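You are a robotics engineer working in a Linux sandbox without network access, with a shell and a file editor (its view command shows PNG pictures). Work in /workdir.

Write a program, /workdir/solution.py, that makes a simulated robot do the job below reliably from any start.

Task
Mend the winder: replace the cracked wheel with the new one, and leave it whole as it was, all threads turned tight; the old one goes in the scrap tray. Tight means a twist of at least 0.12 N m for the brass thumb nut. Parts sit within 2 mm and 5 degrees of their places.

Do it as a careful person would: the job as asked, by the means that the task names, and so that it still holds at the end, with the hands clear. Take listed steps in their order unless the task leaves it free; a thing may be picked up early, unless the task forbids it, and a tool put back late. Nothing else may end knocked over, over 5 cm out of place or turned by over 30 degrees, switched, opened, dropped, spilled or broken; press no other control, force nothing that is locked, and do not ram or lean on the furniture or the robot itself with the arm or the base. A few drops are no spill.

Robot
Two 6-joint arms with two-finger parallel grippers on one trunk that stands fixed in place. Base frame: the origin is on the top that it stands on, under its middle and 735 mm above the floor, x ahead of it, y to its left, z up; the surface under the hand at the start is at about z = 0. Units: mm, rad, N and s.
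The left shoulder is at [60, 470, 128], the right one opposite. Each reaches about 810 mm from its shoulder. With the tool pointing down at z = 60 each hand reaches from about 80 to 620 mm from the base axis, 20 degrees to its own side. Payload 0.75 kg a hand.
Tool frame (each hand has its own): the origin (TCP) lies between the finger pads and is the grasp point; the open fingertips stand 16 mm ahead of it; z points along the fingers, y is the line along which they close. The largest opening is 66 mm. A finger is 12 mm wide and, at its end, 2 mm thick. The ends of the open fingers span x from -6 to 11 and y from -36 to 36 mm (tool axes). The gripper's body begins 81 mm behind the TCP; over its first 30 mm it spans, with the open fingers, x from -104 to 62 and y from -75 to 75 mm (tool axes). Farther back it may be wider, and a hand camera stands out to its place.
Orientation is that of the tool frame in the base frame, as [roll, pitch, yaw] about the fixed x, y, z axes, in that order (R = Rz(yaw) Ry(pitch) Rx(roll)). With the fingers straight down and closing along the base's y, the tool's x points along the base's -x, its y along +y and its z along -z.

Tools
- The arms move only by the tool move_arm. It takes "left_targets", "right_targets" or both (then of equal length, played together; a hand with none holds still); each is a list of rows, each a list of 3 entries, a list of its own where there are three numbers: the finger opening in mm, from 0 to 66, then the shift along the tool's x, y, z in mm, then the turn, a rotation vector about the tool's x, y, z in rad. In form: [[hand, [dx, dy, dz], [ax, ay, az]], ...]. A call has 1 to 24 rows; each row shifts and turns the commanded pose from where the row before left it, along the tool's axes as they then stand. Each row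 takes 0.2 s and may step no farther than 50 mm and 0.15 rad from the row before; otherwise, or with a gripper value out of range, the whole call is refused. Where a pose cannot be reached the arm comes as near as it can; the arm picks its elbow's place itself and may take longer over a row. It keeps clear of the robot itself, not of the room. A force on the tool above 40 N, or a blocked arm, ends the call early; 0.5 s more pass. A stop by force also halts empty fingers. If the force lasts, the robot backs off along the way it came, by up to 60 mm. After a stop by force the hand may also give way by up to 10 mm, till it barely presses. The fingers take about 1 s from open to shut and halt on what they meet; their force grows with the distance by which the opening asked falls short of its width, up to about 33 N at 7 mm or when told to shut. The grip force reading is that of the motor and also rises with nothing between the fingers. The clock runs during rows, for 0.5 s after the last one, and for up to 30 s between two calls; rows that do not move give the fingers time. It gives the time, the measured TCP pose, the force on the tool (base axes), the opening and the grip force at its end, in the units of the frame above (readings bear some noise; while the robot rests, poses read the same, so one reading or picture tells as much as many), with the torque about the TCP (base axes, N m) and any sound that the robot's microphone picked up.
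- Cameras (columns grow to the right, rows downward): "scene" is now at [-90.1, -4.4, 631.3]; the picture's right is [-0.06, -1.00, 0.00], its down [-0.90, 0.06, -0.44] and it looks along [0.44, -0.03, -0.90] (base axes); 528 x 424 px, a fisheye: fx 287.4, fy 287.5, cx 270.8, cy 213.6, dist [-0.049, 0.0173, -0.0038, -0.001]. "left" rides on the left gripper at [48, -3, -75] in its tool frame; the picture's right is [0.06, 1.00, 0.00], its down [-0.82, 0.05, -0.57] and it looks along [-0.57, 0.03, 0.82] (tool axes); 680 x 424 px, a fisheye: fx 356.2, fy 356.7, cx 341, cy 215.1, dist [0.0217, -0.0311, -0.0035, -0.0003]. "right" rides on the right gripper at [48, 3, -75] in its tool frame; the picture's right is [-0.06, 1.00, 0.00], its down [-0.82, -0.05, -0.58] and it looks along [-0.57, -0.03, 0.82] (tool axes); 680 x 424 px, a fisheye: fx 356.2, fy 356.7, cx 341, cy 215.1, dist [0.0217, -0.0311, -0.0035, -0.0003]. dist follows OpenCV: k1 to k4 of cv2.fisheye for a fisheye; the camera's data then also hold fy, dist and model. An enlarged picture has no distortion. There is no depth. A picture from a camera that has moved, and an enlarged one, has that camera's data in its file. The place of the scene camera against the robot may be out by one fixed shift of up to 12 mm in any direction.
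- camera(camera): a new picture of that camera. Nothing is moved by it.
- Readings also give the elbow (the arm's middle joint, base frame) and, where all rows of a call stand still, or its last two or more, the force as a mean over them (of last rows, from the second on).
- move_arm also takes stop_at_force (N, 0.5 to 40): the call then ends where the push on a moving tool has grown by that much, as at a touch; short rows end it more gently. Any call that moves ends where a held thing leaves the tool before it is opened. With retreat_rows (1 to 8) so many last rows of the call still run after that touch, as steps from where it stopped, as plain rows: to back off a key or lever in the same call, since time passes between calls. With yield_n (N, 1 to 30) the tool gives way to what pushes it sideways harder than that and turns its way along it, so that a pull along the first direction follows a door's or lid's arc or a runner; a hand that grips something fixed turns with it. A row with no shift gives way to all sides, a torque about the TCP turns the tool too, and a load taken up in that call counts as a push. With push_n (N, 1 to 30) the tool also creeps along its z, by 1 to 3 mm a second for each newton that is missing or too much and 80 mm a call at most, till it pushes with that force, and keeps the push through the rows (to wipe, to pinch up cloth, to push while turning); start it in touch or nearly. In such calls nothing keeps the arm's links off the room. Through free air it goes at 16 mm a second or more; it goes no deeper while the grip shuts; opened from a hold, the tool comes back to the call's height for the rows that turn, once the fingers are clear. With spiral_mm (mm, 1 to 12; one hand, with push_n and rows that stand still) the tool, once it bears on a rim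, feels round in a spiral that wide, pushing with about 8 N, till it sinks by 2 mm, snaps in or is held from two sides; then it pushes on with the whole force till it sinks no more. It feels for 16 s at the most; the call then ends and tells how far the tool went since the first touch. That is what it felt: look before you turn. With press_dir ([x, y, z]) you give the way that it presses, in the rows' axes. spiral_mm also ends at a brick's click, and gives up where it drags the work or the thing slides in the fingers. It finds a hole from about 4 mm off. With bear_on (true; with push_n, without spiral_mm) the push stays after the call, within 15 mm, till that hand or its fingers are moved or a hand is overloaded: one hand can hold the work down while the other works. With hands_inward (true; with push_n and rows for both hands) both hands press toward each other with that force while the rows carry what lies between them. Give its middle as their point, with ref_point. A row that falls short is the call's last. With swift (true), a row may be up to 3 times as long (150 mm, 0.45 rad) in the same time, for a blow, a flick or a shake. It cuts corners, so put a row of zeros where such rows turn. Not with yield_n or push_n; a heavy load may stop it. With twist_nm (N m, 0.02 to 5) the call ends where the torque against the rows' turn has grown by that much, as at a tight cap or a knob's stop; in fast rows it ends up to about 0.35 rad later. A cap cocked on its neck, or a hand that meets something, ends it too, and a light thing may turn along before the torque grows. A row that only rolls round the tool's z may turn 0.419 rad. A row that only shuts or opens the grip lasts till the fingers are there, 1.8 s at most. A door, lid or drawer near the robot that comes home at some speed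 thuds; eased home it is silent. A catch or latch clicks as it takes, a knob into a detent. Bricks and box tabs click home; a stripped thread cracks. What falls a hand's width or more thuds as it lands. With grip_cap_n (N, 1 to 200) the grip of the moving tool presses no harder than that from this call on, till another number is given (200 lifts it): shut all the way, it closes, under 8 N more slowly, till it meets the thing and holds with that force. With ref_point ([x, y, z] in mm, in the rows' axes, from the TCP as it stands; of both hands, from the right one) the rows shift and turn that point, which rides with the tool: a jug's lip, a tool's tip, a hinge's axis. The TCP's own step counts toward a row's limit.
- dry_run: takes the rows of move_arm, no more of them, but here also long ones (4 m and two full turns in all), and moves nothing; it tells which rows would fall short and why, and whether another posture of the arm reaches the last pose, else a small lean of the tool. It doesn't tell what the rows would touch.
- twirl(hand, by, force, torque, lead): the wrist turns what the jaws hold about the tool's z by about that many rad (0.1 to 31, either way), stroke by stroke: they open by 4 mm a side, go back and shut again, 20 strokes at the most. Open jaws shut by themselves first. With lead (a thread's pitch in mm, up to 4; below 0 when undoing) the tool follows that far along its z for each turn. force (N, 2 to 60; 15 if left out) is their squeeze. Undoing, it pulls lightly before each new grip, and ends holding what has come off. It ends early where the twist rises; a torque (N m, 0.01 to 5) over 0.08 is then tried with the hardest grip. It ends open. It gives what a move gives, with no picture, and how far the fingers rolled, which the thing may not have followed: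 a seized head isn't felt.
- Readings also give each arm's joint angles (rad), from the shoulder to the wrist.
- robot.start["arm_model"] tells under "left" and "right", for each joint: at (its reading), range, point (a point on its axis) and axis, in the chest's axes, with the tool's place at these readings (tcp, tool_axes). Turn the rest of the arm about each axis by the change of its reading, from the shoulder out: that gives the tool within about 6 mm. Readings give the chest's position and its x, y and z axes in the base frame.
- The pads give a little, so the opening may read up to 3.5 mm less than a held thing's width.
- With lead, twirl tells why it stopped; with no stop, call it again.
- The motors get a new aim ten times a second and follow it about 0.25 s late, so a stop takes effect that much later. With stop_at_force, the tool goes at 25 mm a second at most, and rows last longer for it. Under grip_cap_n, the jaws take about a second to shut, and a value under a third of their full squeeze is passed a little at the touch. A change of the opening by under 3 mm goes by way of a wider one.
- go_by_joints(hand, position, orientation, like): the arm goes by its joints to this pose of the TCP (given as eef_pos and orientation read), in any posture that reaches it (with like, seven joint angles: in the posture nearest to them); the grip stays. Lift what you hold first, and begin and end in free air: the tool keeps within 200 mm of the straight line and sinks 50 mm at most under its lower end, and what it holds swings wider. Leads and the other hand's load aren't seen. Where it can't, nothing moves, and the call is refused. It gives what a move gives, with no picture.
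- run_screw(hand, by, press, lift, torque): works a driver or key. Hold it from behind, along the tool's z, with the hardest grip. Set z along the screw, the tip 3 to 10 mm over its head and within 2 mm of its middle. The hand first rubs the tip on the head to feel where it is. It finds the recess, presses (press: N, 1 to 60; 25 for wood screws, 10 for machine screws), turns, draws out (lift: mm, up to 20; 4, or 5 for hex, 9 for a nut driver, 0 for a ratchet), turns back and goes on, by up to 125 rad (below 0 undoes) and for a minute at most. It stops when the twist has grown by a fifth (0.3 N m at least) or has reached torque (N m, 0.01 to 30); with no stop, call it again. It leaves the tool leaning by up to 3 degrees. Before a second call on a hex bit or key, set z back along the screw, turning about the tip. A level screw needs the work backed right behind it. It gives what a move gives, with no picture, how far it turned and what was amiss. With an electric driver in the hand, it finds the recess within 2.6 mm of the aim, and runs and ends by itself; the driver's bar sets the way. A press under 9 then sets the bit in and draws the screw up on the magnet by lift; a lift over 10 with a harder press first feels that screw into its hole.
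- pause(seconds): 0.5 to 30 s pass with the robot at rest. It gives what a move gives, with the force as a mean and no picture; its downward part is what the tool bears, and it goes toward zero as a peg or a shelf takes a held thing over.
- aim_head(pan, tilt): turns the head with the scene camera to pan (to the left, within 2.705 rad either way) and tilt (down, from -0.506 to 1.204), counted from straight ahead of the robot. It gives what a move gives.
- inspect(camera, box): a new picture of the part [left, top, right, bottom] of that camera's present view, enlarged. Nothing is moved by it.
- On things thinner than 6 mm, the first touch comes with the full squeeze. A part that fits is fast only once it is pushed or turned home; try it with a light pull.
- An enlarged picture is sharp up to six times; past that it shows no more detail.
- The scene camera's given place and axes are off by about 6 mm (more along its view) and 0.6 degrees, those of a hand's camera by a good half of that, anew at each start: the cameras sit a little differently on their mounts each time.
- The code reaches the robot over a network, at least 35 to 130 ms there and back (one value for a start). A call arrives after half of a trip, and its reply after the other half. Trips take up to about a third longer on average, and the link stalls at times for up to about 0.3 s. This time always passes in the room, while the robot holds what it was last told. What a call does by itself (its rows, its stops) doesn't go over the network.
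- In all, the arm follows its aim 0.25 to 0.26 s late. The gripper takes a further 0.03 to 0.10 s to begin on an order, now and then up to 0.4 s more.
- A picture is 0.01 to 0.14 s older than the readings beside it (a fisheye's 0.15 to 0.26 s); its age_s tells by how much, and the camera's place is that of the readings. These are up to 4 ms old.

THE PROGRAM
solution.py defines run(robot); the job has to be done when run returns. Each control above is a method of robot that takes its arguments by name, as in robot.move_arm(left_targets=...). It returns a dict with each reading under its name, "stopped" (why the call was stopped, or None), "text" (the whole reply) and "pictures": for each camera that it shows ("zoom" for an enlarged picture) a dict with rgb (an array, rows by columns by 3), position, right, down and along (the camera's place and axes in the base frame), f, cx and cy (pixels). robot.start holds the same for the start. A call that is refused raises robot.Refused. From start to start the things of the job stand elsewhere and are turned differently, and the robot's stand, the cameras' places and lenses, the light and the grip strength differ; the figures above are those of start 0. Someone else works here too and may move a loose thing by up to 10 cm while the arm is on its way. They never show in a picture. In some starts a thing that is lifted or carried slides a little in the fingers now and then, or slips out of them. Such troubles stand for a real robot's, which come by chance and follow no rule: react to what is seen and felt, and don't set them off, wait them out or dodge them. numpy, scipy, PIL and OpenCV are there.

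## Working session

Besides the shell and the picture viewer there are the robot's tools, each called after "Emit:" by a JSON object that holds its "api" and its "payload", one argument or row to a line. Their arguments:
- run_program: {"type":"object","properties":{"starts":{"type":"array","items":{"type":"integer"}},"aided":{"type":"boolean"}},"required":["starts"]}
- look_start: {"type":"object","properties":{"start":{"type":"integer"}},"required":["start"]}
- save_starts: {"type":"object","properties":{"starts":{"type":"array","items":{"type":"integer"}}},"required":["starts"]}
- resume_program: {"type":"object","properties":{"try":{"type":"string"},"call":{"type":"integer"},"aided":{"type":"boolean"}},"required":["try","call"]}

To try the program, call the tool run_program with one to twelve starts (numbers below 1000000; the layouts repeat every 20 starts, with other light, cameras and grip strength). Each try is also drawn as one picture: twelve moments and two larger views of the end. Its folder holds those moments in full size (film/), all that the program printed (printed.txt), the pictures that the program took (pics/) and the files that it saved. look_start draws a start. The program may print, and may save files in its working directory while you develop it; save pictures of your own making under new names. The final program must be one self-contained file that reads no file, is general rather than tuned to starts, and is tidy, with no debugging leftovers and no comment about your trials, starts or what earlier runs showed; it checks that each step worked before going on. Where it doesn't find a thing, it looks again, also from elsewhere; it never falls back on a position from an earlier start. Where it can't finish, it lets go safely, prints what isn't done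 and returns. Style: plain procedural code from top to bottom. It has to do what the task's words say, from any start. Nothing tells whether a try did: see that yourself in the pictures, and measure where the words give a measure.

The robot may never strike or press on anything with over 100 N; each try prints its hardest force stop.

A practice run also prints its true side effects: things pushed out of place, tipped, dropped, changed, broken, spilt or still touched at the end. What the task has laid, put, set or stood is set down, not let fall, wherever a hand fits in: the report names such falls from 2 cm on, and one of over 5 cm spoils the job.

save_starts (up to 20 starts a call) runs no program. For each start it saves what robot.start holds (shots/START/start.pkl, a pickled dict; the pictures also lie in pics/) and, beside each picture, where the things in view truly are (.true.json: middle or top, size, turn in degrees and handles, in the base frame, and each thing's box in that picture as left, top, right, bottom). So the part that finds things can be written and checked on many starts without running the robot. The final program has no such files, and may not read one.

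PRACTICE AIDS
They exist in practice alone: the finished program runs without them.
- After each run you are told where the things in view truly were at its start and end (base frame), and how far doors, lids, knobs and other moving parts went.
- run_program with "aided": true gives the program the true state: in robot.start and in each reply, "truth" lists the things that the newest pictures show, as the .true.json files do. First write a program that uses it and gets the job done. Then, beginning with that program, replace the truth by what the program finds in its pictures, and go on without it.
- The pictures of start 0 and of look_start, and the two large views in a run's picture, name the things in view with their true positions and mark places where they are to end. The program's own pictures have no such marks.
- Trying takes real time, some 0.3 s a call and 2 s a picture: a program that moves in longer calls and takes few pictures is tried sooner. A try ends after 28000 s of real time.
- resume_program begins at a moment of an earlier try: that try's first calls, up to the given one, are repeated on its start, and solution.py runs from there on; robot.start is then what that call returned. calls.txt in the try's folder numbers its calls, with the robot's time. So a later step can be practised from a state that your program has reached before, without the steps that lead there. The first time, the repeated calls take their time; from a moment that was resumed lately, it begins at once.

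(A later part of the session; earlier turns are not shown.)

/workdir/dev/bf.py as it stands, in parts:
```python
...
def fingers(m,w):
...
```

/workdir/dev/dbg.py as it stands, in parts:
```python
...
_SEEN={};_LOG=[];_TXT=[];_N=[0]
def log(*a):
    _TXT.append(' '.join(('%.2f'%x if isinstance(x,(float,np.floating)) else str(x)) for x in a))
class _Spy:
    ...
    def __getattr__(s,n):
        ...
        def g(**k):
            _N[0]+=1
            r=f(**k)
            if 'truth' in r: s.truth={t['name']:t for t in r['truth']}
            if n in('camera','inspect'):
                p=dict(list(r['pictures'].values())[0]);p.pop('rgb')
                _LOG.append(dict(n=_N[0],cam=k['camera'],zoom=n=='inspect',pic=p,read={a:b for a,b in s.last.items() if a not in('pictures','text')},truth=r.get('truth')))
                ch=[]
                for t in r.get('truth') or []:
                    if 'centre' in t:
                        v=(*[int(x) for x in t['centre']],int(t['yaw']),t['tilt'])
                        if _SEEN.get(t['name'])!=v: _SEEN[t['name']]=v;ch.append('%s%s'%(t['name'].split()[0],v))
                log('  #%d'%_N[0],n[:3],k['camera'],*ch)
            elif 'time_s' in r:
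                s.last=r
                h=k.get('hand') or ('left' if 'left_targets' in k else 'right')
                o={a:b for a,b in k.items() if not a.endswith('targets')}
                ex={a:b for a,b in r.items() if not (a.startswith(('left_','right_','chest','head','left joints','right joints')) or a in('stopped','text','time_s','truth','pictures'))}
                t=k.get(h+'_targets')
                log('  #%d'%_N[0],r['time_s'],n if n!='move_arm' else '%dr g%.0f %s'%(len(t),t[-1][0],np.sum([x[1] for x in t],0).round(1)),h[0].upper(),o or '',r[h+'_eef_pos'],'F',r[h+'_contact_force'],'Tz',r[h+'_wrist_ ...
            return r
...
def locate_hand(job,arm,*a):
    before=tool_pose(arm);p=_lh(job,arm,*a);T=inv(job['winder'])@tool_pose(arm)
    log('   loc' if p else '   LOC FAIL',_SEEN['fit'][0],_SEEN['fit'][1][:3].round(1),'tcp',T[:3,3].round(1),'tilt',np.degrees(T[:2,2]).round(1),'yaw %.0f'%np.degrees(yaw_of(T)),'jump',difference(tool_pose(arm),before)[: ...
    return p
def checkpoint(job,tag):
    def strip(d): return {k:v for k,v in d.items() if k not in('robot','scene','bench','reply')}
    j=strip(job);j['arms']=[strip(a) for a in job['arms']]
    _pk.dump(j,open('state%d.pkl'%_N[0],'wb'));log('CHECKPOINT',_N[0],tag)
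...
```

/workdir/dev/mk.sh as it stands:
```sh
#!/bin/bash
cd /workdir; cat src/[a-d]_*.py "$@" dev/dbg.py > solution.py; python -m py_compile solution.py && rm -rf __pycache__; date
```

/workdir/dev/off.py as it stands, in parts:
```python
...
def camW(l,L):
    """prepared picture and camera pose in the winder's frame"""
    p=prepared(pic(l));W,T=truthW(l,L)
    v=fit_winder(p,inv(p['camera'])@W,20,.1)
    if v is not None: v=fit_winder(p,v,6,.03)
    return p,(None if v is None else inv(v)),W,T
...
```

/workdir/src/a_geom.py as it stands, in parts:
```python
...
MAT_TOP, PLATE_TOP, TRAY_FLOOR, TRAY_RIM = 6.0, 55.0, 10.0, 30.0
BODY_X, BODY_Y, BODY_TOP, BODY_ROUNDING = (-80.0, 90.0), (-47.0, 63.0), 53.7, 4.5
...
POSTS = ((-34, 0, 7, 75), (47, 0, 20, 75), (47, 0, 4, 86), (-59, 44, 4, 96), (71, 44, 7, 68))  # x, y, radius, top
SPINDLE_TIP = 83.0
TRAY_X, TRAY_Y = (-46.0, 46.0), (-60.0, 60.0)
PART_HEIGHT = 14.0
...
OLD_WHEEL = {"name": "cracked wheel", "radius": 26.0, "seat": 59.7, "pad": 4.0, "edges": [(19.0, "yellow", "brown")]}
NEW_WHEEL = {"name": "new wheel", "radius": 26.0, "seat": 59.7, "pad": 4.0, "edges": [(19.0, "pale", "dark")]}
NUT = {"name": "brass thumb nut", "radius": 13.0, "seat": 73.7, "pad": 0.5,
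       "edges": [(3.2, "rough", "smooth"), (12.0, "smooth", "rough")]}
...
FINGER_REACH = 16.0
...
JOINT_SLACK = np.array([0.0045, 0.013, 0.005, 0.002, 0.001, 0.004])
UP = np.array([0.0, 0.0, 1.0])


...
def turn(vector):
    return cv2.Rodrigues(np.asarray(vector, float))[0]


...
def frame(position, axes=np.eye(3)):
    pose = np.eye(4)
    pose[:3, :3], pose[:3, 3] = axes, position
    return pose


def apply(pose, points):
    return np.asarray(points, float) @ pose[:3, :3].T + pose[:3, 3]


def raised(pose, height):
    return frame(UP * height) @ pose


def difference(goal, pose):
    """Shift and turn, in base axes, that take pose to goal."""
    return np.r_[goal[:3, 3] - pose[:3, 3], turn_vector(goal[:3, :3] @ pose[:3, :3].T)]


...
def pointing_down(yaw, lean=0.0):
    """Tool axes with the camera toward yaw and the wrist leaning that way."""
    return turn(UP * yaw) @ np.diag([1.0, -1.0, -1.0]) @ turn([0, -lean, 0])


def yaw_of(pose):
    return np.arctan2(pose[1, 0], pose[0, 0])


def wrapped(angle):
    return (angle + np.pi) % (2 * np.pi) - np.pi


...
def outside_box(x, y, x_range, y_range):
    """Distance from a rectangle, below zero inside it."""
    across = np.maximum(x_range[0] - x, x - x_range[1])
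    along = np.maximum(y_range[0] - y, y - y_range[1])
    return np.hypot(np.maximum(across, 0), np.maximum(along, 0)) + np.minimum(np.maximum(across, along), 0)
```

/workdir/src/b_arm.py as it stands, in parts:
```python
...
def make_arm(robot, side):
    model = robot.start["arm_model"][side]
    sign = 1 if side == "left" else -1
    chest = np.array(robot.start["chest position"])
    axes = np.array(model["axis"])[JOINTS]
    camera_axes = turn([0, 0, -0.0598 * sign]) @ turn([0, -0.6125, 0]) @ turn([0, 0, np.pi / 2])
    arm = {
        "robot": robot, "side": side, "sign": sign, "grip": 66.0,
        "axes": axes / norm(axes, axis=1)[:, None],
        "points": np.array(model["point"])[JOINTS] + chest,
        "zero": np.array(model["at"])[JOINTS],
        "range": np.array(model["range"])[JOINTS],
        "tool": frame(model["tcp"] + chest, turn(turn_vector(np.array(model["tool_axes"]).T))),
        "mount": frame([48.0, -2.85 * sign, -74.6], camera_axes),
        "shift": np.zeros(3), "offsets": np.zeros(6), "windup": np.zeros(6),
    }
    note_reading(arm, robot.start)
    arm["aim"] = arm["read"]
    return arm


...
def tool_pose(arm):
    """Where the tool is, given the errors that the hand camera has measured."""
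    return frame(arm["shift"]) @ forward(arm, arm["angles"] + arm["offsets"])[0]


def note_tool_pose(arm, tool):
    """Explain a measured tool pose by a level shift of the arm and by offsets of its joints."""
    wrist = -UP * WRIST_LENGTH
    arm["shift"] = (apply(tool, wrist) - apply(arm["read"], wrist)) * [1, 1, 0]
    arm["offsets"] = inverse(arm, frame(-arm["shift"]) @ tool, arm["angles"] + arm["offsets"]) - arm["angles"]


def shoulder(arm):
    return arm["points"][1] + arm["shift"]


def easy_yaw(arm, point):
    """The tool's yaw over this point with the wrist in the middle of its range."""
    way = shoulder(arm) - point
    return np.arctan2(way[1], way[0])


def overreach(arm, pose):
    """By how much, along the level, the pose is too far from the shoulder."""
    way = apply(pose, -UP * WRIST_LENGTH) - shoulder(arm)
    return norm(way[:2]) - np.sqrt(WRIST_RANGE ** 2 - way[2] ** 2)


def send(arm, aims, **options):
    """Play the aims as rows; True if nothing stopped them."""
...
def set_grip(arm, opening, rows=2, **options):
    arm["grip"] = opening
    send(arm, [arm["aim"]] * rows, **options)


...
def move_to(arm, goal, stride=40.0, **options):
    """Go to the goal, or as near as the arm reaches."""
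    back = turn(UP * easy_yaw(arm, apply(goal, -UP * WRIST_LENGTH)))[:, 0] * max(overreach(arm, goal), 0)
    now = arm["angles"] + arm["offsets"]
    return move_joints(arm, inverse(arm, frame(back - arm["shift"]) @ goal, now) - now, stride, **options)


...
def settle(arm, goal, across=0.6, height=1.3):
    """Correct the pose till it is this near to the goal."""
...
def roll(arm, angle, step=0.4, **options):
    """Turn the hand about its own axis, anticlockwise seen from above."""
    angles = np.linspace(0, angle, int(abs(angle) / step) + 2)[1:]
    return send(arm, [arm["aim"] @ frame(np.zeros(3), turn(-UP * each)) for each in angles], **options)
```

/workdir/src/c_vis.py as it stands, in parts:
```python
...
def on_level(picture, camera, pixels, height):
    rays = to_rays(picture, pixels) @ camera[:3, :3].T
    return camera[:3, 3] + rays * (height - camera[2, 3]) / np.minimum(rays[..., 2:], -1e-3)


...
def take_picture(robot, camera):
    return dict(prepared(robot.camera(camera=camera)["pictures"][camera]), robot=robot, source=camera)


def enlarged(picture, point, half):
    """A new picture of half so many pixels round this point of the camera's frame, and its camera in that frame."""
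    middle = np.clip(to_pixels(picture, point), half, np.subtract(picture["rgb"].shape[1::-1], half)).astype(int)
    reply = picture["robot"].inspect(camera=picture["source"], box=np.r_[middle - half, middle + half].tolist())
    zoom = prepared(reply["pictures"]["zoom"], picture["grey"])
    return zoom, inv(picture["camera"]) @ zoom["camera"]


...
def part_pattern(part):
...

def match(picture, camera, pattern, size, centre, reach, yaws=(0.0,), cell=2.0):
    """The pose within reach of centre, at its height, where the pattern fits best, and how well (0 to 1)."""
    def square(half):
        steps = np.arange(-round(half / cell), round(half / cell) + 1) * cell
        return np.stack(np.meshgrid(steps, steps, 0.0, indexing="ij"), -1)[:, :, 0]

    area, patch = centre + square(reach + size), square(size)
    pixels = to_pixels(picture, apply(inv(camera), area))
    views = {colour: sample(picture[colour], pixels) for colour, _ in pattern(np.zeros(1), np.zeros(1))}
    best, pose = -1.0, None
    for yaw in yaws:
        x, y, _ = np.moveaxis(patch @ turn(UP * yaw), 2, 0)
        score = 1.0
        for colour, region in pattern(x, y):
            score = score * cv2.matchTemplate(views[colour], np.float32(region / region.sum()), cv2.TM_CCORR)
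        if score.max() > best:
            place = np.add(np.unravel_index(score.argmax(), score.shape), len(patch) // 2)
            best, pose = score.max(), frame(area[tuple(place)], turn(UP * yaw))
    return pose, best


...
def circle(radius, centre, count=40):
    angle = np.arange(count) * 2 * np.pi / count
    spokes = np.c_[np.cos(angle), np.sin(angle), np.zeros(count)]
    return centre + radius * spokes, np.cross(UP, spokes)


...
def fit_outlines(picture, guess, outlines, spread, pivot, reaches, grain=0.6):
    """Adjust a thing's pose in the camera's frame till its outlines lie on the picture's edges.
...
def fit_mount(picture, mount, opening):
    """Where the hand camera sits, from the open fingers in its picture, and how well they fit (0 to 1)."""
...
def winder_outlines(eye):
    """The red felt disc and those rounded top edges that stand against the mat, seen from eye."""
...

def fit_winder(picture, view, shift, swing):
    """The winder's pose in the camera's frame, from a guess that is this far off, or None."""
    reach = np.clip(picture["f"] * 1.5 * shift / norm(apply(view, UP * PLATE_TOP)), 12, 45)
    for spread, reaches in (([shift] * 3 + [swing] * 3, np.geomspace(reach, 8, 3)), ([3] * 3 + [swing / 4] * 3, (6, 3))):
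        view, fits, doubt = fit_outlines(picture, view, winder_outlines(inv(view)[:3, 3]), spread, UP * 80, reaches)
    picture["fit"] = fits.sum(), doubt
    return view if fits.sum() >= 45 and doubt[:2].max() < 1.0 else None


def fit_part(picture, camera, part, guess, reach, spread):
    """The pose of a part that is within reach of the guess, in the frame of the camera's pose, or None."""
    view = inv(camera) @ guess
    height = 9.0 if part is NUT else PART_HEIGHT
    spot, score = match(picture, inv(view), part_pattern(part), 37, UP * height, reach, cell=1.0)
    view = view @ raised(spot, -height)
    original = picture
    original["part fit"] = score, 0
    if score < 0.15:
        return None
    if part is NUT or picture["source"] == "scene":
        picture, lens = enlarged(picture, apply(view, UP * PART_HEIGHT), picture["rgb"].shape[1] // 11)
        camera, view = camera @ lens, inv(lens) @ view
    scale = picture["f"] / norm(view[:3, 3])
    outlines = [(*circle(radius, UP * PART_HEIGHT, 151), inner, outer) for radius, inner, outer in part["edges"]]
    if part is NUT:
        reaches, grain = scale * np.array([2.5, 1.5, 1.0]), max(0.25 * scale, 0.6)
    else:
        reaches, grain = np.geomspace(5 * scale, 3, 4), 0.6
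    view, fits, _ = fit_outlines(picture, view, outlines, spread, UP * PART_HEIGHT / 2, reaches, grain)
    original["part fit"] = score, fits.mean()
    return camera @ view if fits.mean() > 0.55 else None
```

```bash
cd /workdir && python - <<'E'
a=open('src/a_geom.py').read()
a=a.replace("SPINDLE_TIP = 83.0\n","SPINDLE_TIP, THREAD_START = 86.0, 79.7\n")
a=a.replace('''UP = np.array([0.0, 0.0, 1.0])
''','''
# The way of working.
UP = np.array([0.0, 0.0, 1.0])
BENCH = np.array([270.0, 0.0, 0.0])  # the middle of what both arms reach
NUT_REST = (-60.0, -20.0, PLATE_TOP)  # a bare spot on the winder's plate
CLEAR_HEIGHT = 135.0
SWING = 2.5  # the wrist's turn to either side in one stroke
TWIST_WANTED, TWIST_LEAST = 0.20, 0.15  # N m beyond the wrist's own friction
ATTEMPTS = 5
''')
open('src/a_geom.py','w').write(a)

c=open('src/c_vis.py').read()
c=c.replace("def match(picture, camera, pattern, size, centre, reach, yaws=(0.0,), cell=2.0):","def match(picture, camera, pattern, size, centre, reach, cell, yaws=(0.0,), allowed=None):")
c=c.replace('''    best, pose = -1.0, None
''','''    places = area[len(patch) // 2:-(len(patch) // 2), len(patch) // 2:-(len(patch) // 2)]
    best, pose = -1.0, None
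''').replace('''        score = 1.0
''','''        score = allowed(places) if allowed else 1.0
''').replace('''            place = np.add(np.unravel_index(score.argmax(), score.shape), len(patch) // 2)
            best, pose = score.max(), frame(area[tuple(place)], turn(UP * yaw))
''','''            best, pose = score.max(), frame(places.reshape(-1, 3)[score.argmax()], turn(UP * yaw))
''').replace("reach, cell=1.0)","reach, 1.0)")
i=c.index('def fit_winder');j=c.index('def fit_part')
c=c[:i]+'''def fit_winder(picture, view, doubt, wheel=None):
    """The winder's pose in the camera's frame, from a guess that is this many mm off, or None."""
    reach = np.clip(picture["f"] * 1.5 * doubt / norm(apply(view, UP * PLATE_TOP)), 12, 45)
    for reaches in (np.geomspace(reach, 8, 3), (6, 3)):
        outlines = winder_outlines(inv(view)[:3, 3]) + (part_outlines(wheel, wheel["seat"]) if wheel else [])
        view, fits, left = fit_outlines(picture, view, outlines, [doubt] * 3 + [doubt / 200] * 3, UP * 80, reaches)
    picture["fit"] = fits.sum(), left
    return view if fits.sum() >= 60 and left[:3].max() < 1.0 and left[3:5].max() < 0.012 else None


def part_outlines(part, level=0.0):
    return [(*circle(radius, UP * (level + PART_HEIGHT), 151), *sides) for radius, *sides in part["edges"]]


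'''+c[j:]
c=c.replace('''    outlines = [(*circle(radius, UP * PART_HEIGHT, 151), inner, outer) for radius, inner, outer in part["edges"]]
''','').replace("fit_outlines(picture, view, outlines, spread, UP * PART_HEIGHT / 2","fit_outlines(picture, view, part_outlines(part), spread, UP * PART_HEIGHT / 2")
open('src/c_vis.py','w').write(c)
E
cat > src/d_job.py <<'E'
# ---------------------------------------------------------------- looking

def park(arm):
    """Bring the empty hand up and to its own side, out of the scene camera's way."""
    point = np.array([230.0, 300.0 * arm["sign"], 220.0])
    tool = tool_pose(arm)
    if norm(tool[:3, 3] - point) > 40:
        if tool[2, 3] < CLEAR_HEIGHT:
            move_to(arm, raised(tool, 25), 8.0)
            move_to(arm, raised(tool, CLEAR_HEIGHT + 25 - tool[2, 3]), 25.0)
        arm["grip"] = 66.0
        move_to(arm, frame(point, pointing_down(easy_yaw(arm, point))))
        send(arm, [arm["aim"]])


def calibrate_mount(arm):
    """Measure the hand camera's place, against another background if need be."""
    for swing in (0.0, 0.8, -1.6):
        roll(arm, swing)
        mount, quality = fit_mount(take_picture(arm["robot"], arm["side"]), arm["mount"], arm["width"])
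        log('mount', quality, mount[:3, 3])
        if quality > 0.7:
            arm["mount"] = mount
            return True
    return False


def survey(job, pan=0.0):
    """Find the winder, the tray and the mat's far end with the scene camera."""
    for arm in job["arms"]:
        park(arm)
    job["robot"].aim_head(pan=pan, tilt=1.1)
    job["scene"] = take_picture(job["robot"], "scene")
    picture = enlarged(job["scene"], apply(inv(job["scene"]["camera"]), BENCH), 150)[0]
    camera = picture["camera"]
    top, score = match(picture, camera, winder_pattern, 125, BENCH + UP * PLATE_TOP, 220, 3.0,
                       np.arange(0, 2 * np.pi, 0.06))
    rim, tray_score = match(picture, camera, tray_pattern, 85, BENCH + UP * TRAY_RIM, 360, 3.0,
                            np.arange(0, np.pi, 0.07))
    rows, columns = np.nonzero(cv2.erode(picture["blue"], np.ones((9, 9))) > 0.6)
    mat = on_level(picture, camera, np.c_[columns, rows], MAT_TOP)
    mat = mat[norm(mat - top[:3, 3], axis=1) < 300]
    if score < 0.15 or tray_score < 0.3 or not len(mat):
        return False
    winder = raised(top, -PLATE_TOP)
    view = fit_outlines(picture, inv(camera) @ winder, winder_outlines(apply(inv(winder), camera[:3, 3])),
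                        [5, 5, 0.01, 1e-4, 1e-4, 0.1], np.zeros(3), (8, 4))[0]
    job.update(bench=picture, winder=camera @ view, tray=raised(rim, TRAY_FLOOR - TRAY_RIM),
               mat_end=np.percentile(mat[:, 0], 99) + 10)
    log('survey', score, tray_score, job["winder"][:2, 3], np.degrees(yaw_of(job["winder"])), rim[:2, 3], job["mat_end"])
    return True


def from_winder(job, points):
    """How far the points lie outside the winder's footprint."""
    x, y, _ = np.moveaxis(apply(inv(job["winder"]), points), -1, 0)
    return outside_box(x, y, BODY_X, BODY_Y)


def on_spindle(job, place):
    return norm(place[:2, 3] - job["winder"][:2, 3]) < 4


def tilt_of(place):
    return np.arccos(np.clip(place[2, 2], -1, 1))


def levelled(place):
    """The place without its turn about the vertical, and without a tilt that is too small to be real."""
    axis = np.cross(UP, place[:3, 2])
    return frame(place[:3, 3], turn(axis / norm(axis) * tilt_of(place)) if tilt_of(place) > 0.06 else np.eye(3))


def lies_at(job, part, point, within):
    """Whether the last survey shows the part lying flat this near to the point."""
    place = fit_part(job["scene"], job["scene"]["camera"], part, frame(point), within + 2, [4, 4, 0.3, 0.1, 0.1, 1e-3])
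    log('lies', part["name"], np.array(job["scene"]["part fit"]), *(() if place is None else (place[:3, 3] - point, np.degrees(place[:2, 2]))))
    return place is not None and norm(place[:3, 3] - point) < within and tilt_of(place) < 0.15


def search_picture(job, part, picture, camera, source):
    """Search a picture for the part on the winder and round it; the source picture confirms the find."""
    regions = ((PLATE_TOP + 5, lambda places: from_winder(job, places) < 0),
               (MAT_TOP, lambda places: (from_winder(job, places) > 0) & (places[..., 0] < job["mat_end"] + 60)))
    lens = camera @ inv(source["camera"]) @ picture["camera"]
    spots = [match(picture, lens, part_pattern(part), 37, BENCH + UP * (level + 12), 380, 2.0, allowed=allowed)
             for level, allowed in regions]
    for spot, score in sorted(spots, key=lambda each: -each[1]):
        place = fit_part(source, camera, part, raised(spot, -12), 8, [15, 15, 15, 0.15, 0.15, 1e-3])
        log('search', part["name"], score, spot[:3, 3], np.array(source["part fit"]), *(() if place is None else (place[:3, 3], np.degrees(place[:2, 2]))))
        if place is not None and abs(place[2, 3] + 12 - spot[2, 3]) < 25 and tilt_of(place) < 0.7:
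            return levelled(place)
    return None


def look_for(job, part):
    """Where the part is: by the scene camera, then with the head turned, then by the hand cameras."""
    for level in (part["seat"], part["seat"] + 6):
        if lies_at(job, part, apply(job["winder"], UP * level), 3):
            return frame(apply(job["winder"], UP * level))
    for pan in (0.0, 0.5, -0.5):
        if pan == 0 or survey(job, pan):
            place = search_picture(job, part, job["bench"], job["scene"]["camera"], job["scene"])
            if place is not None:
                return place
    for arm in job["arms"]:
        for ahead, aside in ((80, 20), (-20, 180)):
            if arm["located"] or take_bearings(job, arm):
                point = job["winder"][:3, 3] + [ahead, aside * arm["sign"], 210]
                travel(arm, frame(point, pointing_down(easy_yaw(arm, point))))
                picture = take_picture(job["robot"], arm["side"])
                place = search_picture(job, part, picture, tool_pose(arm) @ arm["mount"], picture)
                if place is not None:
                    park(arm)
                    return place
        park(arm)
    return None


def locate_hand(job, arm, picture, doubt):
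    """Correct the hand's pose by the winder in its picture."""
    view = fit_winder(picture, inv(tool_pose(arm) @ arm["mount"]) @ job["winder"], doubt, job["mounted"])
    if view is not None:
        note_tool_pose(arm, job["winder"] @ inv(view) @ inv(arm["mount"]))
    return view is not None


def take_bearings(job, arm):
    """Look down on the winder to learn how far the arm's readings are off."""
    point = apply(job["winder"], UP * 170)
    for swing in (0.0, 0.7, -0.7):
        travel(arm, frame(point, pointing_down(easy_yaw(arm, point) + swing)))
        send(arm, [arm["aim"]])
        arm["located"] = locate_hand(job, arm, take_picture(job["robot"], arm["side"]), 20.0)
        if arm["located"]:
            break
    return arm["located"]


def glance(job, arm):
    """A picture by the hand camera; over the winder it also corrects the hand's pose."""
    picture = take_picture(job["robot"], arm["side"])
    if from_winder(job, tool_pose(arm)[:3, 3]) < 0:
        locate_hand(job, arm, picture, 6.0)
    return picture


def see_part(job, arm, part, guess, reach):
    """Where the hand camera shows the part near the guess, or None."""
    picture = glance(job, arm)
    place = fit_part(picture, tool_pose(arm) @ arm["mount"], part, guess, reach, [5, 5, 5, 0.1, 0.1, 1e-3])
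    log('see', part["name"][:3], np.array(picture["part fit"]), *(() if place is None else (apply(inv(job["winder"]), place[:3, 3]), np.degrees(place[:2, 2]))))
    return None if place is None else levelled(place)


def see_held(arm, part, picture):
    """Measure how the part sits in the fingers."""
    held = fit_part(picture, arm["mount"], part, arm["held"], 10, [4, 1, 4, 0.02, 0.15, 1e-3])
    log('held', np.array(picture["part fit"]), *(() if held is None else (held[:3, 3], np.degrees(held[:2, 2]))))
    if held is not None:
        arm["held"] = held
    return held is not None and holds(arm, part)


def see_tray(job, arm, picture):
    """Check and correct the tray's place by the hand camera."""
    rim, score = match(picture, tool_pose(arm) @ arm["mount"], tray_pattern, 85,
                       apply(job["tray"], UP * (TRAY_RIM - TRAY_FLOOR)), 120, 2.0, np.arange(0, np.pi, 0.1))
    log('tray', score, rim[:3, 3] - job["tray"][:3, 3])
    return True


# ---------------------------------------------------------------- planning grasps

def grasp_pose(part, place, yaw, lean):
    return place @ frame(UP * PART_HEIGHT / 2, pointing_down(yaw, lean)) @ frame([-part["pad"], 0, -11 - 3 * abs(lean)])


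def opening_for(part):
    return 2 * part["radius"] + 14


def crowding(job, part, tool):
    """How badly the open hand, at this pose, is hemmed in by the things round the part."""
    half = opening_for(part) / 2
    points = [(x, side * (half + y), FINGER_REACH - h) for h in (0, 7, 14, 22, 32, 42, 52, 65, 80) for side in (1, -1)
              for x in (-1.3 - 0.168 * h, 4, 9.6 + 0.237 * h) for y in (0, 2 + 0.309 * h)]
    points = apply(tool, points + [(x, y, -81) for x in (-104, -50, 0, 62) for y in (-75, -25, 25, 75)])
    x, y, z = apply(inv(job["winder"]), points).T
    others = [(0, 0, 26, 70)] if part is NUT else [(0, 0, 4, SPINDLE_TIP), (*NUT_REST[:2], 13, 69)]
    gaps = [(np.hypot(x - px, y - py) - radius)[z < top + 1] for px, py, radius, top in (*POSTS, *others)]
    gaps.append(outside_box(x, y, BODY_X, BODY_Y)[z < BODY_TOP])
    gaps.append(abs(outside_box(*apply(inv(job["tray"]), points).T[:2], TRAY_X, TRAY_Y) + 2)[z < TRAY_RIM + 3] - 2)
    gaps.append(np.hypot(points[:, 0], points[:, 1]) - 45)  # the trunk
    gaps.append((job["mat_end"] + 25 + 0.7 * z - points[:, 0])[z > 50])  # the leaflet that leans behind the mat
    return sum((1 - gap.min(initial=14) / 14) ** 2 for gap in gaps)


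def best_yaw(job, arm, part, place, lean):
    """The cost of the best yaw for the hand round the part at this place, and that yaw."""
    easy = easy_yaw(arm, place[:3, 3])
    options = [(np.inf, easy)]
    for swing in np.linspace(-1.7, 1.7, 35):
        tool = grasp_pose(part, place, easy + swing, lean)
        if overreach(arm, raised(tool, 35)) < 0:
            options.append((crowding(job, part, tool) + 0.05 * abs(swing), easy + swing))
    return min(options)


def plan_transfer(job, part, source, target, leans):
    """The arm, its lean and its yaws at both ends, or None if no arm can do it."""
    best, plan = 3.0, None
    for arm in job["arms"]:
        for lean in leans:
            ends = [best_yaw(job, arm, part, place, lean) for place in (source, target)]
            cost = ends[0][0] + ends[1][0] + abs(lean) + norm(shoulder(arm) - job["winder"][:3, 3]) / 1000
            if cost < best:
                best, plan = cost, (arm, lean, ends[0][1], ends[1][1])
    log('plan', best, plan and (plan[0]['side'], plan[1], np.degrees(plan[2:])))
    return plan


# ---------------------------------------------------------------- handling

def holds(arm, part):
    return arm["grip"] < 2 * part["radius"] and abs(arm["width"] - 2 * part["radius"] + 1.5) < 4


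def travel(arm, goal):
    """Go to the goal, clear of the winder on the way."""
    tool = tool_pose(arm)
    if tool[2, 3] < CLEAR_HEIGHT - 5 and not move_to(arm, raised(tool, CLEAR_HEIGHT - tool[2, 3]), 15.0):
        return False
    over = raised(goal, max(CLEAR_HEIGHT - goal[2, 3], 0))
    return move_to(arm, over, 30.0) and (over[2, 3] - goal[2, 3] < 5 or move_to(arm, goal, 15.0))


def close_in(job, arm, part, place, yaw, lean=0.0):
    """Centre the open fingers on the part and shut them; returns the part's place, or None."""
    for across in (1.0, 0.7):
        place = see_part(job, arm, part, place, 10)
        if place is None:
            return None
        goal = grasp_pose(part, place, yaw, lean)
        if on_spindle(job, place):  # the fingertips stay clear of the wheel under the nut, and reach below a wheel
            goal = raised(goal, max(NUT["seat"] + 3.5 - place[2, 3], 0) if part is NUT else -2)
        settle(arm, goal, across, 1.8)
    if norm(difference(goal, tool_pose(arm))[:3]) > 4:
        return None
    set_grip(arm, 2 * part["radius"] - 10, 1)
    arm["held"] = inv(tool_pose(arm)) @ place @ frame(np.zeros(3), turn(UP * yaw))
    arm["held"][1, 3] = 0
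    return place if holds(arm, part) else None


def come_down(job, arm, part, place, yaw, lean):
    """Bring the open hand down to the part, looking at each stage; returns the part's place, or None."""
    if not (arm["located"] or take_bearings(job, arm)):
        return None
    arm["grip"] = opening_for(part)
    moved = travel(arm, raised(grasp_pose(part, place, yaw, lean), max(70, 110 - place[2, 3])))
    for height, reach in ((45, 30), (18, 12)):
        place = see_part(job, arm, part, place, reach) if moved else None
        if place is None:
            return None
        moved = move_to(arm, raised(grasp_pose(part, place, yaw, lean), height), 5 + height / 4)
    return place if moved else None


def carrying_pose(arm, point, yaw):
    return frame(point, turn(UP * yaw)) @ inv(arm["held"])


def held_point(arm):
    return (tool_pose(arm) @ arm["held"])[:3, 3]


def lift_out(arm):
    """Raise the held part slowly, so that it comes straight off the spindle or out from between other things."""
    start = tool_pose(arm)
    return all(move_to(arm, raised(start, height), 5.0) for height in (7, 16, 32))


def set_down(job, arm, part, point, yaw):
    """Carry the held part to the point and let go of it there."""
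    for height in (CLEAR_HEIGHT - 18 - point[2], 35):
        if not (travel if height > 35 else move_to)(arm, raised(carrying_pose(arm, point, yaw), height)):
            return False
        picture = glance(job, arm)
        see_held(arm, part, picture)
        if part is OLD_WHEEL:
            see_tray(job, arm, picture)
        if not holds(arm, part):
            return False
    goal = carrying_pose(arm, point, yaw)
    move_to(arm, raised(goal, 14), 8.0)
    move_to(arm, raised(goal, -1.5), 4.0)
    if held_point(arm)[2] > point[2] + 1.5:
        move_to(arm, raised(goal, -1.0), 3.0)
    set_grip(arm, opening_for(part) - 4)
    return True


def put_on_spindle(job, arm, part, yaw, levels):
    """Guide the held part down the spindle through these heights; where it catches, lift it and aim anew."""
    def goal(level, aside=(0, 0)):
        return carrying_pose(arm, apply(job["winder"], [*aside, level]), yaw)

    def measured():
        return see_held(arm, part, glance(job, arm))

    if not (travel(arm, goal(CLEAR_HEIGHT - 18)) and measured() and move_to(arm, goal(SPINDLE_TIP + 7), 6.0)):
        return False
    if not measured():
        return False
    settle(arm, goal(SPINDLE_TIP + 6), 0.5, 3.5)
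    for level in levels:
        for aside in ((0, 0), (1, 0), (-1, 0), (0, 1), (0, -1), None):
            move_to(arm, raised(tool_pose(arm), level - 2 - held_point(arm)[2]), 2.5)
            if not measured():
                return False
            log('   part at', apply(inv(job["winder"]), held_point(arm)))
            if held_point(arm)[2] < level + 2:
                break
            if aside is None:
                return False
            settle(arm, goal(held_point(arm)[2] + 4, aside), 0.5, 2.5)
    return True


def unscrew(job, arm, place):
    """Undo the nut stroke by stroke; True once it is free and in the fingers."""
    yaw = easy_yaw(arm, place[:3, 3]) - SWING
    place = come_down(job, arm, NUT, place, yaw, 0.0)
    for count in range(1, 14):
        place = None if place is None else close_in(job, arm, NUT, place, yaw)
        if place is None:
            return False
        crack = 0.5 if count == 1 else 0.0
        if crack:
            roll(arm, crack, 0.1)
        roll(arm, 2 * SWING - crack)
        if count * 2 * SWING > (THREAD_START - NUT["seat"]) * 2 * np.pi or place[2, 3] > THREAD_START:
            move_to(arm, raised(tool_pose(arm), 5), 3.0)
            if see_held(arm, NUT, glance(job, arm)) and held_point(arm)[2] > THREAD_START + 2:
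                return True
        set_grip(arm, opening_for(NUT), 1)
        roll(arm, -SWING - wrist_turn(arm))
    return False


def wrist_turn(arm):
    tool = tool_pose(arm)
    return wrapped(yaw_of(tool) - easy_yaw(arm, tool[:3, 3]))


def twist_of(arm):
    return arm["reply"][arm["side"] + "_wrist_torque"][2]


def screw_home(job, arm, place):
    """Turn the gripped nut down stroke by stroke; True once it is seated and tight."""
    yaw = easy_yaw(arm, place[:3, 3]) + SWING
    for _ in range(14):
        low = place[2, 3] < NUT["seat"] + 2.2
        if roll(arm, -2 * SWING, 0.1 if low else 0.4, twist_nm=TWIST_LEAST):
            arm["idle twists"].append(twist_of(arm))
        elif low:
            for _ in range(7):
                send(arm, [arm["aim"]] * 4)
                twist = twist_of(arm) - np.median(arm["idle twists"])
                log('twist', twist)
                if twist > TWIST_WANTED:
                    break
                roll(arm, -0.05)
            set_grip(arm, opening_for(NUT), 1)
            place = see_part(job, arm, NUT, place, 10)
            if place is not None and twist > TWIST_LEAST and place[2, 3] < NUT["seat"] + 1.2:
                return True
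        set_grip(arm, opening_for(NUT), 1)
        roll(arm, SWING - wrist_turn(arm))
        place = None if place is None else close_in(job, arm, NUT, place, yaw)
        if place is None:
            return False
    return False


# ---------------------------------------------------------------- the job

LEANS = (0.0, 0.15, 0.3, 0.45, -0.2)


def fetch(job, part, place, target, leans=LEANS):
    """Pick the part up with an arm that can bring it to the target; returns that arm and its yaw there."""
    plan = plan_transfer(job, part, place, frame(target), leans)
    if plan is None:
        return None, None
    arm, lean, yaw, end_yaw = plan
    place = come_down(job, arm, part, place, yaw, lean)
    place = None if place is None else close_in(job, arm, part, place, yaw, lean)
    if place is None:
        return None, None
    arm["load"] = part, place[:3, 3], yaw
    if part is job["mounted"]:
        job["mounted"] = None
    return (arm, end_yaw) if lift_out(arm) else (None, None)


def take_nut_off(job):
    rest = apply(job["winder"], NUT_REST)
    if lies_at(job, NUT, rest, 7):
        return True
    place = look_for(job, NUT)
    if place is not None and on_spindle(job, place):
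        arm = min(job["arms"], key=lambda each: norm(shoulder(each) - place[:3, 3]))
        if unscrew(job, arm, place) and lift_out(arm):
            set_down(job, arm, NUT, rest, best_yaw(job, arm, NUT, frame(rest), 0.0)[1])
    elif place is not None:
        arm, yaw = fetch(job, NUT, place, rest)
        if arm:
            set_down(job, arm, NUT, rest, yaw)
    return False


def scrap_old_wheel(job):
    if lies_at(job, OLD_WHEEL, job["tray"][:3, 3], 38):
        return True
    place = look_for(job, OLD_WHEEL)
    if place is not None:
        arm, yaw = fetch(job, OLD_WHEEL, place, job["tray"][:3, 3])
        if arm:
            set_down(job, arm, OLD_WHEEL, job["tray"][:3, 3], yaw)
    return False


def fit_new_wheel(job):
    seat = apply(job["winder"], UP * NEW_WHEEL["seat"])
    if lies_at(job, NEW_WHEEL, seat, 2.5):
        job["mounted"] = NEW_WHEEL
        return True
    place = look_for(job, NEW_WHEEL)
    if place is not None:
        arm, yaw = fetch(job, NEW_WHEEL, place, seat)
        if arm and put_on_spindle(job, arm, NEW_WHEEL, yaw, (80.0, 70.0, NEW_WHEEL["seat"])):
            set_grip(arm, opening_for(NEW_WHEEL) - 2)
    return False


def put_nut_on(job):
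    place = look_for(job, NUT)
    if place is None:
        return False
    start = apply(job["winder"], UP * THREAD_START)
    arm, _ = fetch(job, NUT, place, start, (0.0,))
    if arm and put_on_spindle(job, arm, NUT, easy_yaw(arm, start) + SWING, (THREAD_START,)):
        checkpoint(job, 'nut on ' + arm["side"])
        job["nut arm"] = arm
        return screw_home(job, arm, frame(start))
    return False


def run(robot):
    job = {"robot": robot, "arms": [make_arm(robot, side) for side in ("left", "right")], "mounted": OLD_WHEEL}
    for arm in job["arms"]:
        park(arm)
        calibrate_mount(arm)
    survey(job)
    for step in (take_nut_off, scrap_old_wheel, fit_new_wheel, put_nut_on):
        for attempt in range(4):
            log('STEP', step.__name__, attempt)
            if step(job):
                break
            for arm in job["arms"]:
                if arm["grip"] < 30 or 41 < arm["grip"] < 50:
                    log('FORCED OPEN')
                    set_grip(arm, arm["grip"] + 22)
            survey(job)
        else:
            print("Not done:", step.__name__)
            return
    arm = job["nut arm"]
    close_in(job, arm, NUT, frame(apply(job["winder"], UP * NUT["seat"])), yaw_of(tool_pose(arm)))
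    log('UNDO TEST')
    for _ in range(10):
        roll(arm, 0.05)
    set_grip(arm, 40)
    survey(job)
E
sed -i 's/"shift": np.zeros(3), "offsets"/"located": False, "idle twists": [], "shift": np.zeros(3), "offsets"/' src/b_arm.py
python - <<'E'
g=open('/workdir/dev/dbg.py').read()
g=g.replace("_SEEN['fit'][1][:3].round(1),","'%.1f/%.0f'%(_SEEN['fit'][1][:3].max(),1e3*_SEEN['fit'][1][3:5].max()),")
g=g.replace("if 'centre' in t:","if 'centre' in t and t['name'].split()[0] in('bench','new','brass','cracked','scrap'):")
open('/workdir/dev/dbg.py','w').write(g)
o=open('/workdir/dev/off.py').read().replace("@W,20,.1)","@W,20)").replace("v,6,.03)","v,6)")
open('/workdir/dev/off.py','w').write(o)
E
dev/mk.sh
```

```text
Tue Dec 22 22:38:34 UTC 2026
```

Emit:
{"api": "run_program", "payload": {
  "starts": [16,19,10,7,2,8],
  "aided": true
}}

```text
start 16: the program ran to its end; ended at 263 s after 262 calls; force stops 0; side effects: none; picture: runs/014_start16/film.png
truly, at the start (base frame, mm): bench winder middle [368.0, 63.0, 51.0], turned -97.0 degrees; new wheel middle [244.0, 132.0, 13.0], turned -73.0 degrees; brass thumb nut middle [360.0, 69.0, 81.0], turned -97.0 degrees; cracked wheel middle [360.0, 69.0, 66.0], turned -97.0 degrees; scrap top [301.0, -146.0, 10.0], turned -95.0 degrees; scrap tray middle [301.0, -146.0, 18.0], turned -95.0 degrees; winder project board middle [312.0, 29.0, 3.0], turned -95.0 degrees; winder leaflet middle [597.0, -4.0, 133.0], turned -90.0 degrees
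truly, at the end (base frame, mm): bench winder middle [368.0, 63.0, 51.0], turned -97.0 degrees; new wheel middle [244.0, 132.0, 13.0], turned -73.0 degrees; brass thumb nut middle [322.0, 125.0, 61.0], turned 109.0 degrees; cracked wheel middle [361.0, 69.0, 66.0], turned -97.0 degrees; scrap top [301.0, -146.0, 10.0], turned -95.0 degrees; scrap tray middle [301.0, -146.0, 18.0], turned -95.0 degrees; winder project board middle [312.0, 29.0, 3.0], turned -95.0 degrees
Not done: take_nut_off

start 19: the program ran to its end; ended at 346 s after 323 calls; force stops 0; side effects: none; picture: runs/014_start19/film.png
truly, at the start (base frame, mm): bench winder middle [236.0, -10.0, 51.0], turned -86.0 degrees; new wheel middle [198.0, 214.0, 12.0], turned 170.0 degrees; brass thumb nut middle [228.0, -6.0, 81.0], turned -86.0 degrees; cracked wheel middle [228.0, -6.0, 66.0], turned -86.0 degrees; scrap top [229.0, -212.0, 10.0], turned -93.0 degrees; winder leaflet middle [520.0, 46.0, 133.0], turned -90.0 degrees; scrap tray middle [229.0, -212.0, 18.0], turned -93.0 degrees; winder project board middle [234.0, -37.0, 3.0], turned -93.0 degrees
truly, at the end (base frame, mm): bench winder middle [236.0, -10.0, 51.0], turned -86.0 degrees; new wheel middle [198.0, 214.0, 12.0], turned 170.0 degrees; brass thumb nut middle [208.0, 54.0, 62.0], turned -72.0 degrees; cracked wheel middle [228.0, -6.0, 66.0], turned -86.0 degrees; scrap top [229.0, -212.0, 10.0], turned -93.0 degrees; scrap tray middle [229.0, -212.0, 18.0], turned -93.0 degrees; winder project board middle [234.0, -37.0, 3.0], turned -93.0 degrees; winder leaflet middle [520.0, 46.0, 133.0], turned -90.0 degrees
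Not done: take_nut_off

start 10: the program ran to its end; ended at 355 s after 334 calls; force stops 0; side effects: none; picture: runs/014_start10/film.png
truly, at the start (base frame, mm): bench winder middle [302.0, -51.0, 51.0], turned -129.0 degrees; new wheel middle [254.0, 155.0, 13.0], turned -159.0 degrees; brass thumb nut middle [299.0, -42.0, 81.0], turned -129.0 degrees; cracked wheel middle [299.0, -42.0, 66.0], turned -129.0 degrees; scrap top [328.0, -235.0, 10.0], turned -88.0 degrees; winder project board middle [316.0, -61.0, 3.0], turned -88.0 degrees; scrap tray middle [328.0, -235.0, 18.0], turned -88.0 degrees; winder leaflet middle [594.0, -95.0, 133.0], turned -90.0 degrees
truly, at the end (base frame, mm): bench winder middle [327.0, 8.0, 51.0], turned -116.0 degrees; new wheel middle [254.0, 155.0, 13.0], turned -159.0 degrees; brass thumb nut middle [330.0, 74.0, 62.0], turned -128.0 degrees; cracked wheel middle [322.0, 16.0, 66.0], turned -115.0 degrees; scrap top [328.0, -235.0, 10.0], turned -88.0 degrees; scrap tray middle [328.0, -235.0, 18.0], turned -88.0 degrees; winder project board middle [316.0, -61.0, 3.0], turned -88.0 degrees; winder leaflet middle [594.0, -95.0, 133.0], turned -90.0 degrees; folded pink t-shirt middle [190.0, 695.0, 31.0], turned -89.0 degrees
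Not done: take_nut_off

start 7: the program ran to its end; ended at 307 s after 316 calls; force stops 0; side effects: none; picture: runs/014_start7/film.png
truly, at the start (base frame, mm): bench winder middle [231.0, 87.0, 51.0], turned -88.0 degrees; new wheel middle [344.0, 94.0, 13.0], turned -100.0 degrees; brass thumb nut middle [222.0, 91.0, 81.0], turned -88.0 degrees; cracked wheel middle [222.0, 91.0, 66.0], turned -88.0 degrees; scrap top [281.0, -96.0, 10.0], turned -84.0 degrees; scrap tray middle [281.0, -96.0, 18.0], turned -84.0 degrees; winder project board middle [257.0, 78.0, 3.0], turned -84.0 degrees; winder leaflet middle [539.0, 65.0, 133.0], turned -89.0 degrees
truly, at the end (base frame, mm): bench winder middle [230.0, 87.0, 51.0], turned -89.0 degrees; new wheel middle [344.0, 94.0, 13.0], turned -100.0 degrees; brass thumb nut middle [202.0, 153.0, 62.0], turned 178.0 degrees; cracked wheel middle [222.0, 92.0, 66.0], turned -89.0 degrees; scrap top [281.0, -96.0, 10.0], turned -84.0 degrees; scrap tray middle [281.0, -96.0, 18.0], turned -84.0 degrees; winder project board middle [256.0, 77.0, 3.0], turned -84.0 degrees; winder leaflet middle [539.0, 65.0, 133.0], turned -89.0 degrees
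Not done: take_nut_off

start 2: the program ran to its end; ended at 319 s after 324 calls; force stops 0; side effects: none; picture: runs/014_start2/film.png
truly, at the start (base frame, mm): bench winder middle [218.0, -11.0, 51.0], turned -118.0 degrees; new wheel middle [195.0, 179.0, 13.0], turned -36.0 degrees; brass thumb nut middle [214.0, -3.0, 81.0], turned -118.0 degrees; cracked wheel middle [214.0, -3.0, 66.0], turned -118.0 degrees; scrap top [240.0, -197.0, 10.0], turned -97.0 degrees; scrap tray middle [240.0, -197.0, 18.0], turned -97.0 degrees; winder project board middle [255.0, -23.0, 3.0], turned -97.0 degrees; winder leaflet middle [543.0, -78.0, 133.0], turned -90.0 degrees
truly, at the end (base frame, mm): bench winder middle [218.0, -11.0, 51.0], turned -118.0 degrees; new wheel middle [195.0, 179.0, 13.0], turned -36.0 degrees; brass thumb nut middle [219.0, 59.0, 62.0], turned -142.0 degrees; cracked wheel middle [214.0, -3.0, 66.0], turned -118.0 degrees; scrap top [240.0, -197.0, 10.0], turned -97.0 degrees; scrap tray middle [240.0, -197.0, 18.0], turned -97.0 degrees; winder project board middle [255.0, -23.0, 3.0], turned -97.0 degrees; winder leaflet middle [543.0, -78.0, 133.0], turned -90.0 degrees
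Not done: take_nut_off

start 8: the program ran to its end; ended at 321 s after 313 calls; force stops 0; side effects: none; picture: runs/014_start8/film.png
truly, at the start (base frame, mm): bench winder middle [211.0, 18.0, 51.0], turned -97.0 degrees; new wheel middle [336.0, -24.0, 13.0], turned 28.0 degrees; brass thumb nut middle [204.0, 24.0, 81.0], turned -97.0 degrees; cracked wheel middle [204.0, 24.0, 66.0], turned -97.0 degrees; scrap top [245.0, -133.0, 10.0], turned -95.0 degrees; scrap tray middle [245.0, -133.0, 18.0], turned -95.0 degrees; winder project board middle [256.0, 41.0, 3.0], turned -95.0 degrees; winder leaflet middle [534.0, 19.0, 133.0], turned -90.0 degrees
truly, at the end (base frame, mm): bench winder middle [209.0, 19.0, 51.0], turned -98.0 degrees; new wheel middle [336.0, -24.0, 13.0], turned 28.0 degrees; brass thumb nut middle [189.0, 84.0, 62.0], turned -129.0 degrees; cracked wheel middle [202.0, 25.0, 66.0], turned -98.0 degrees; scrap top [245.0, -133.0, 10.0], turned -95.0 degrees; scrap tray middle [245.0, -133.0, 18.0], turned -95.0 degrees; winder project board middle [256.0, 41.0, 3.0], turned -95.0 degrees; winder leaflet middle [534.0, 19.0, 133.0], turned -90.0 degrees
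Not done: take_nut_off
```

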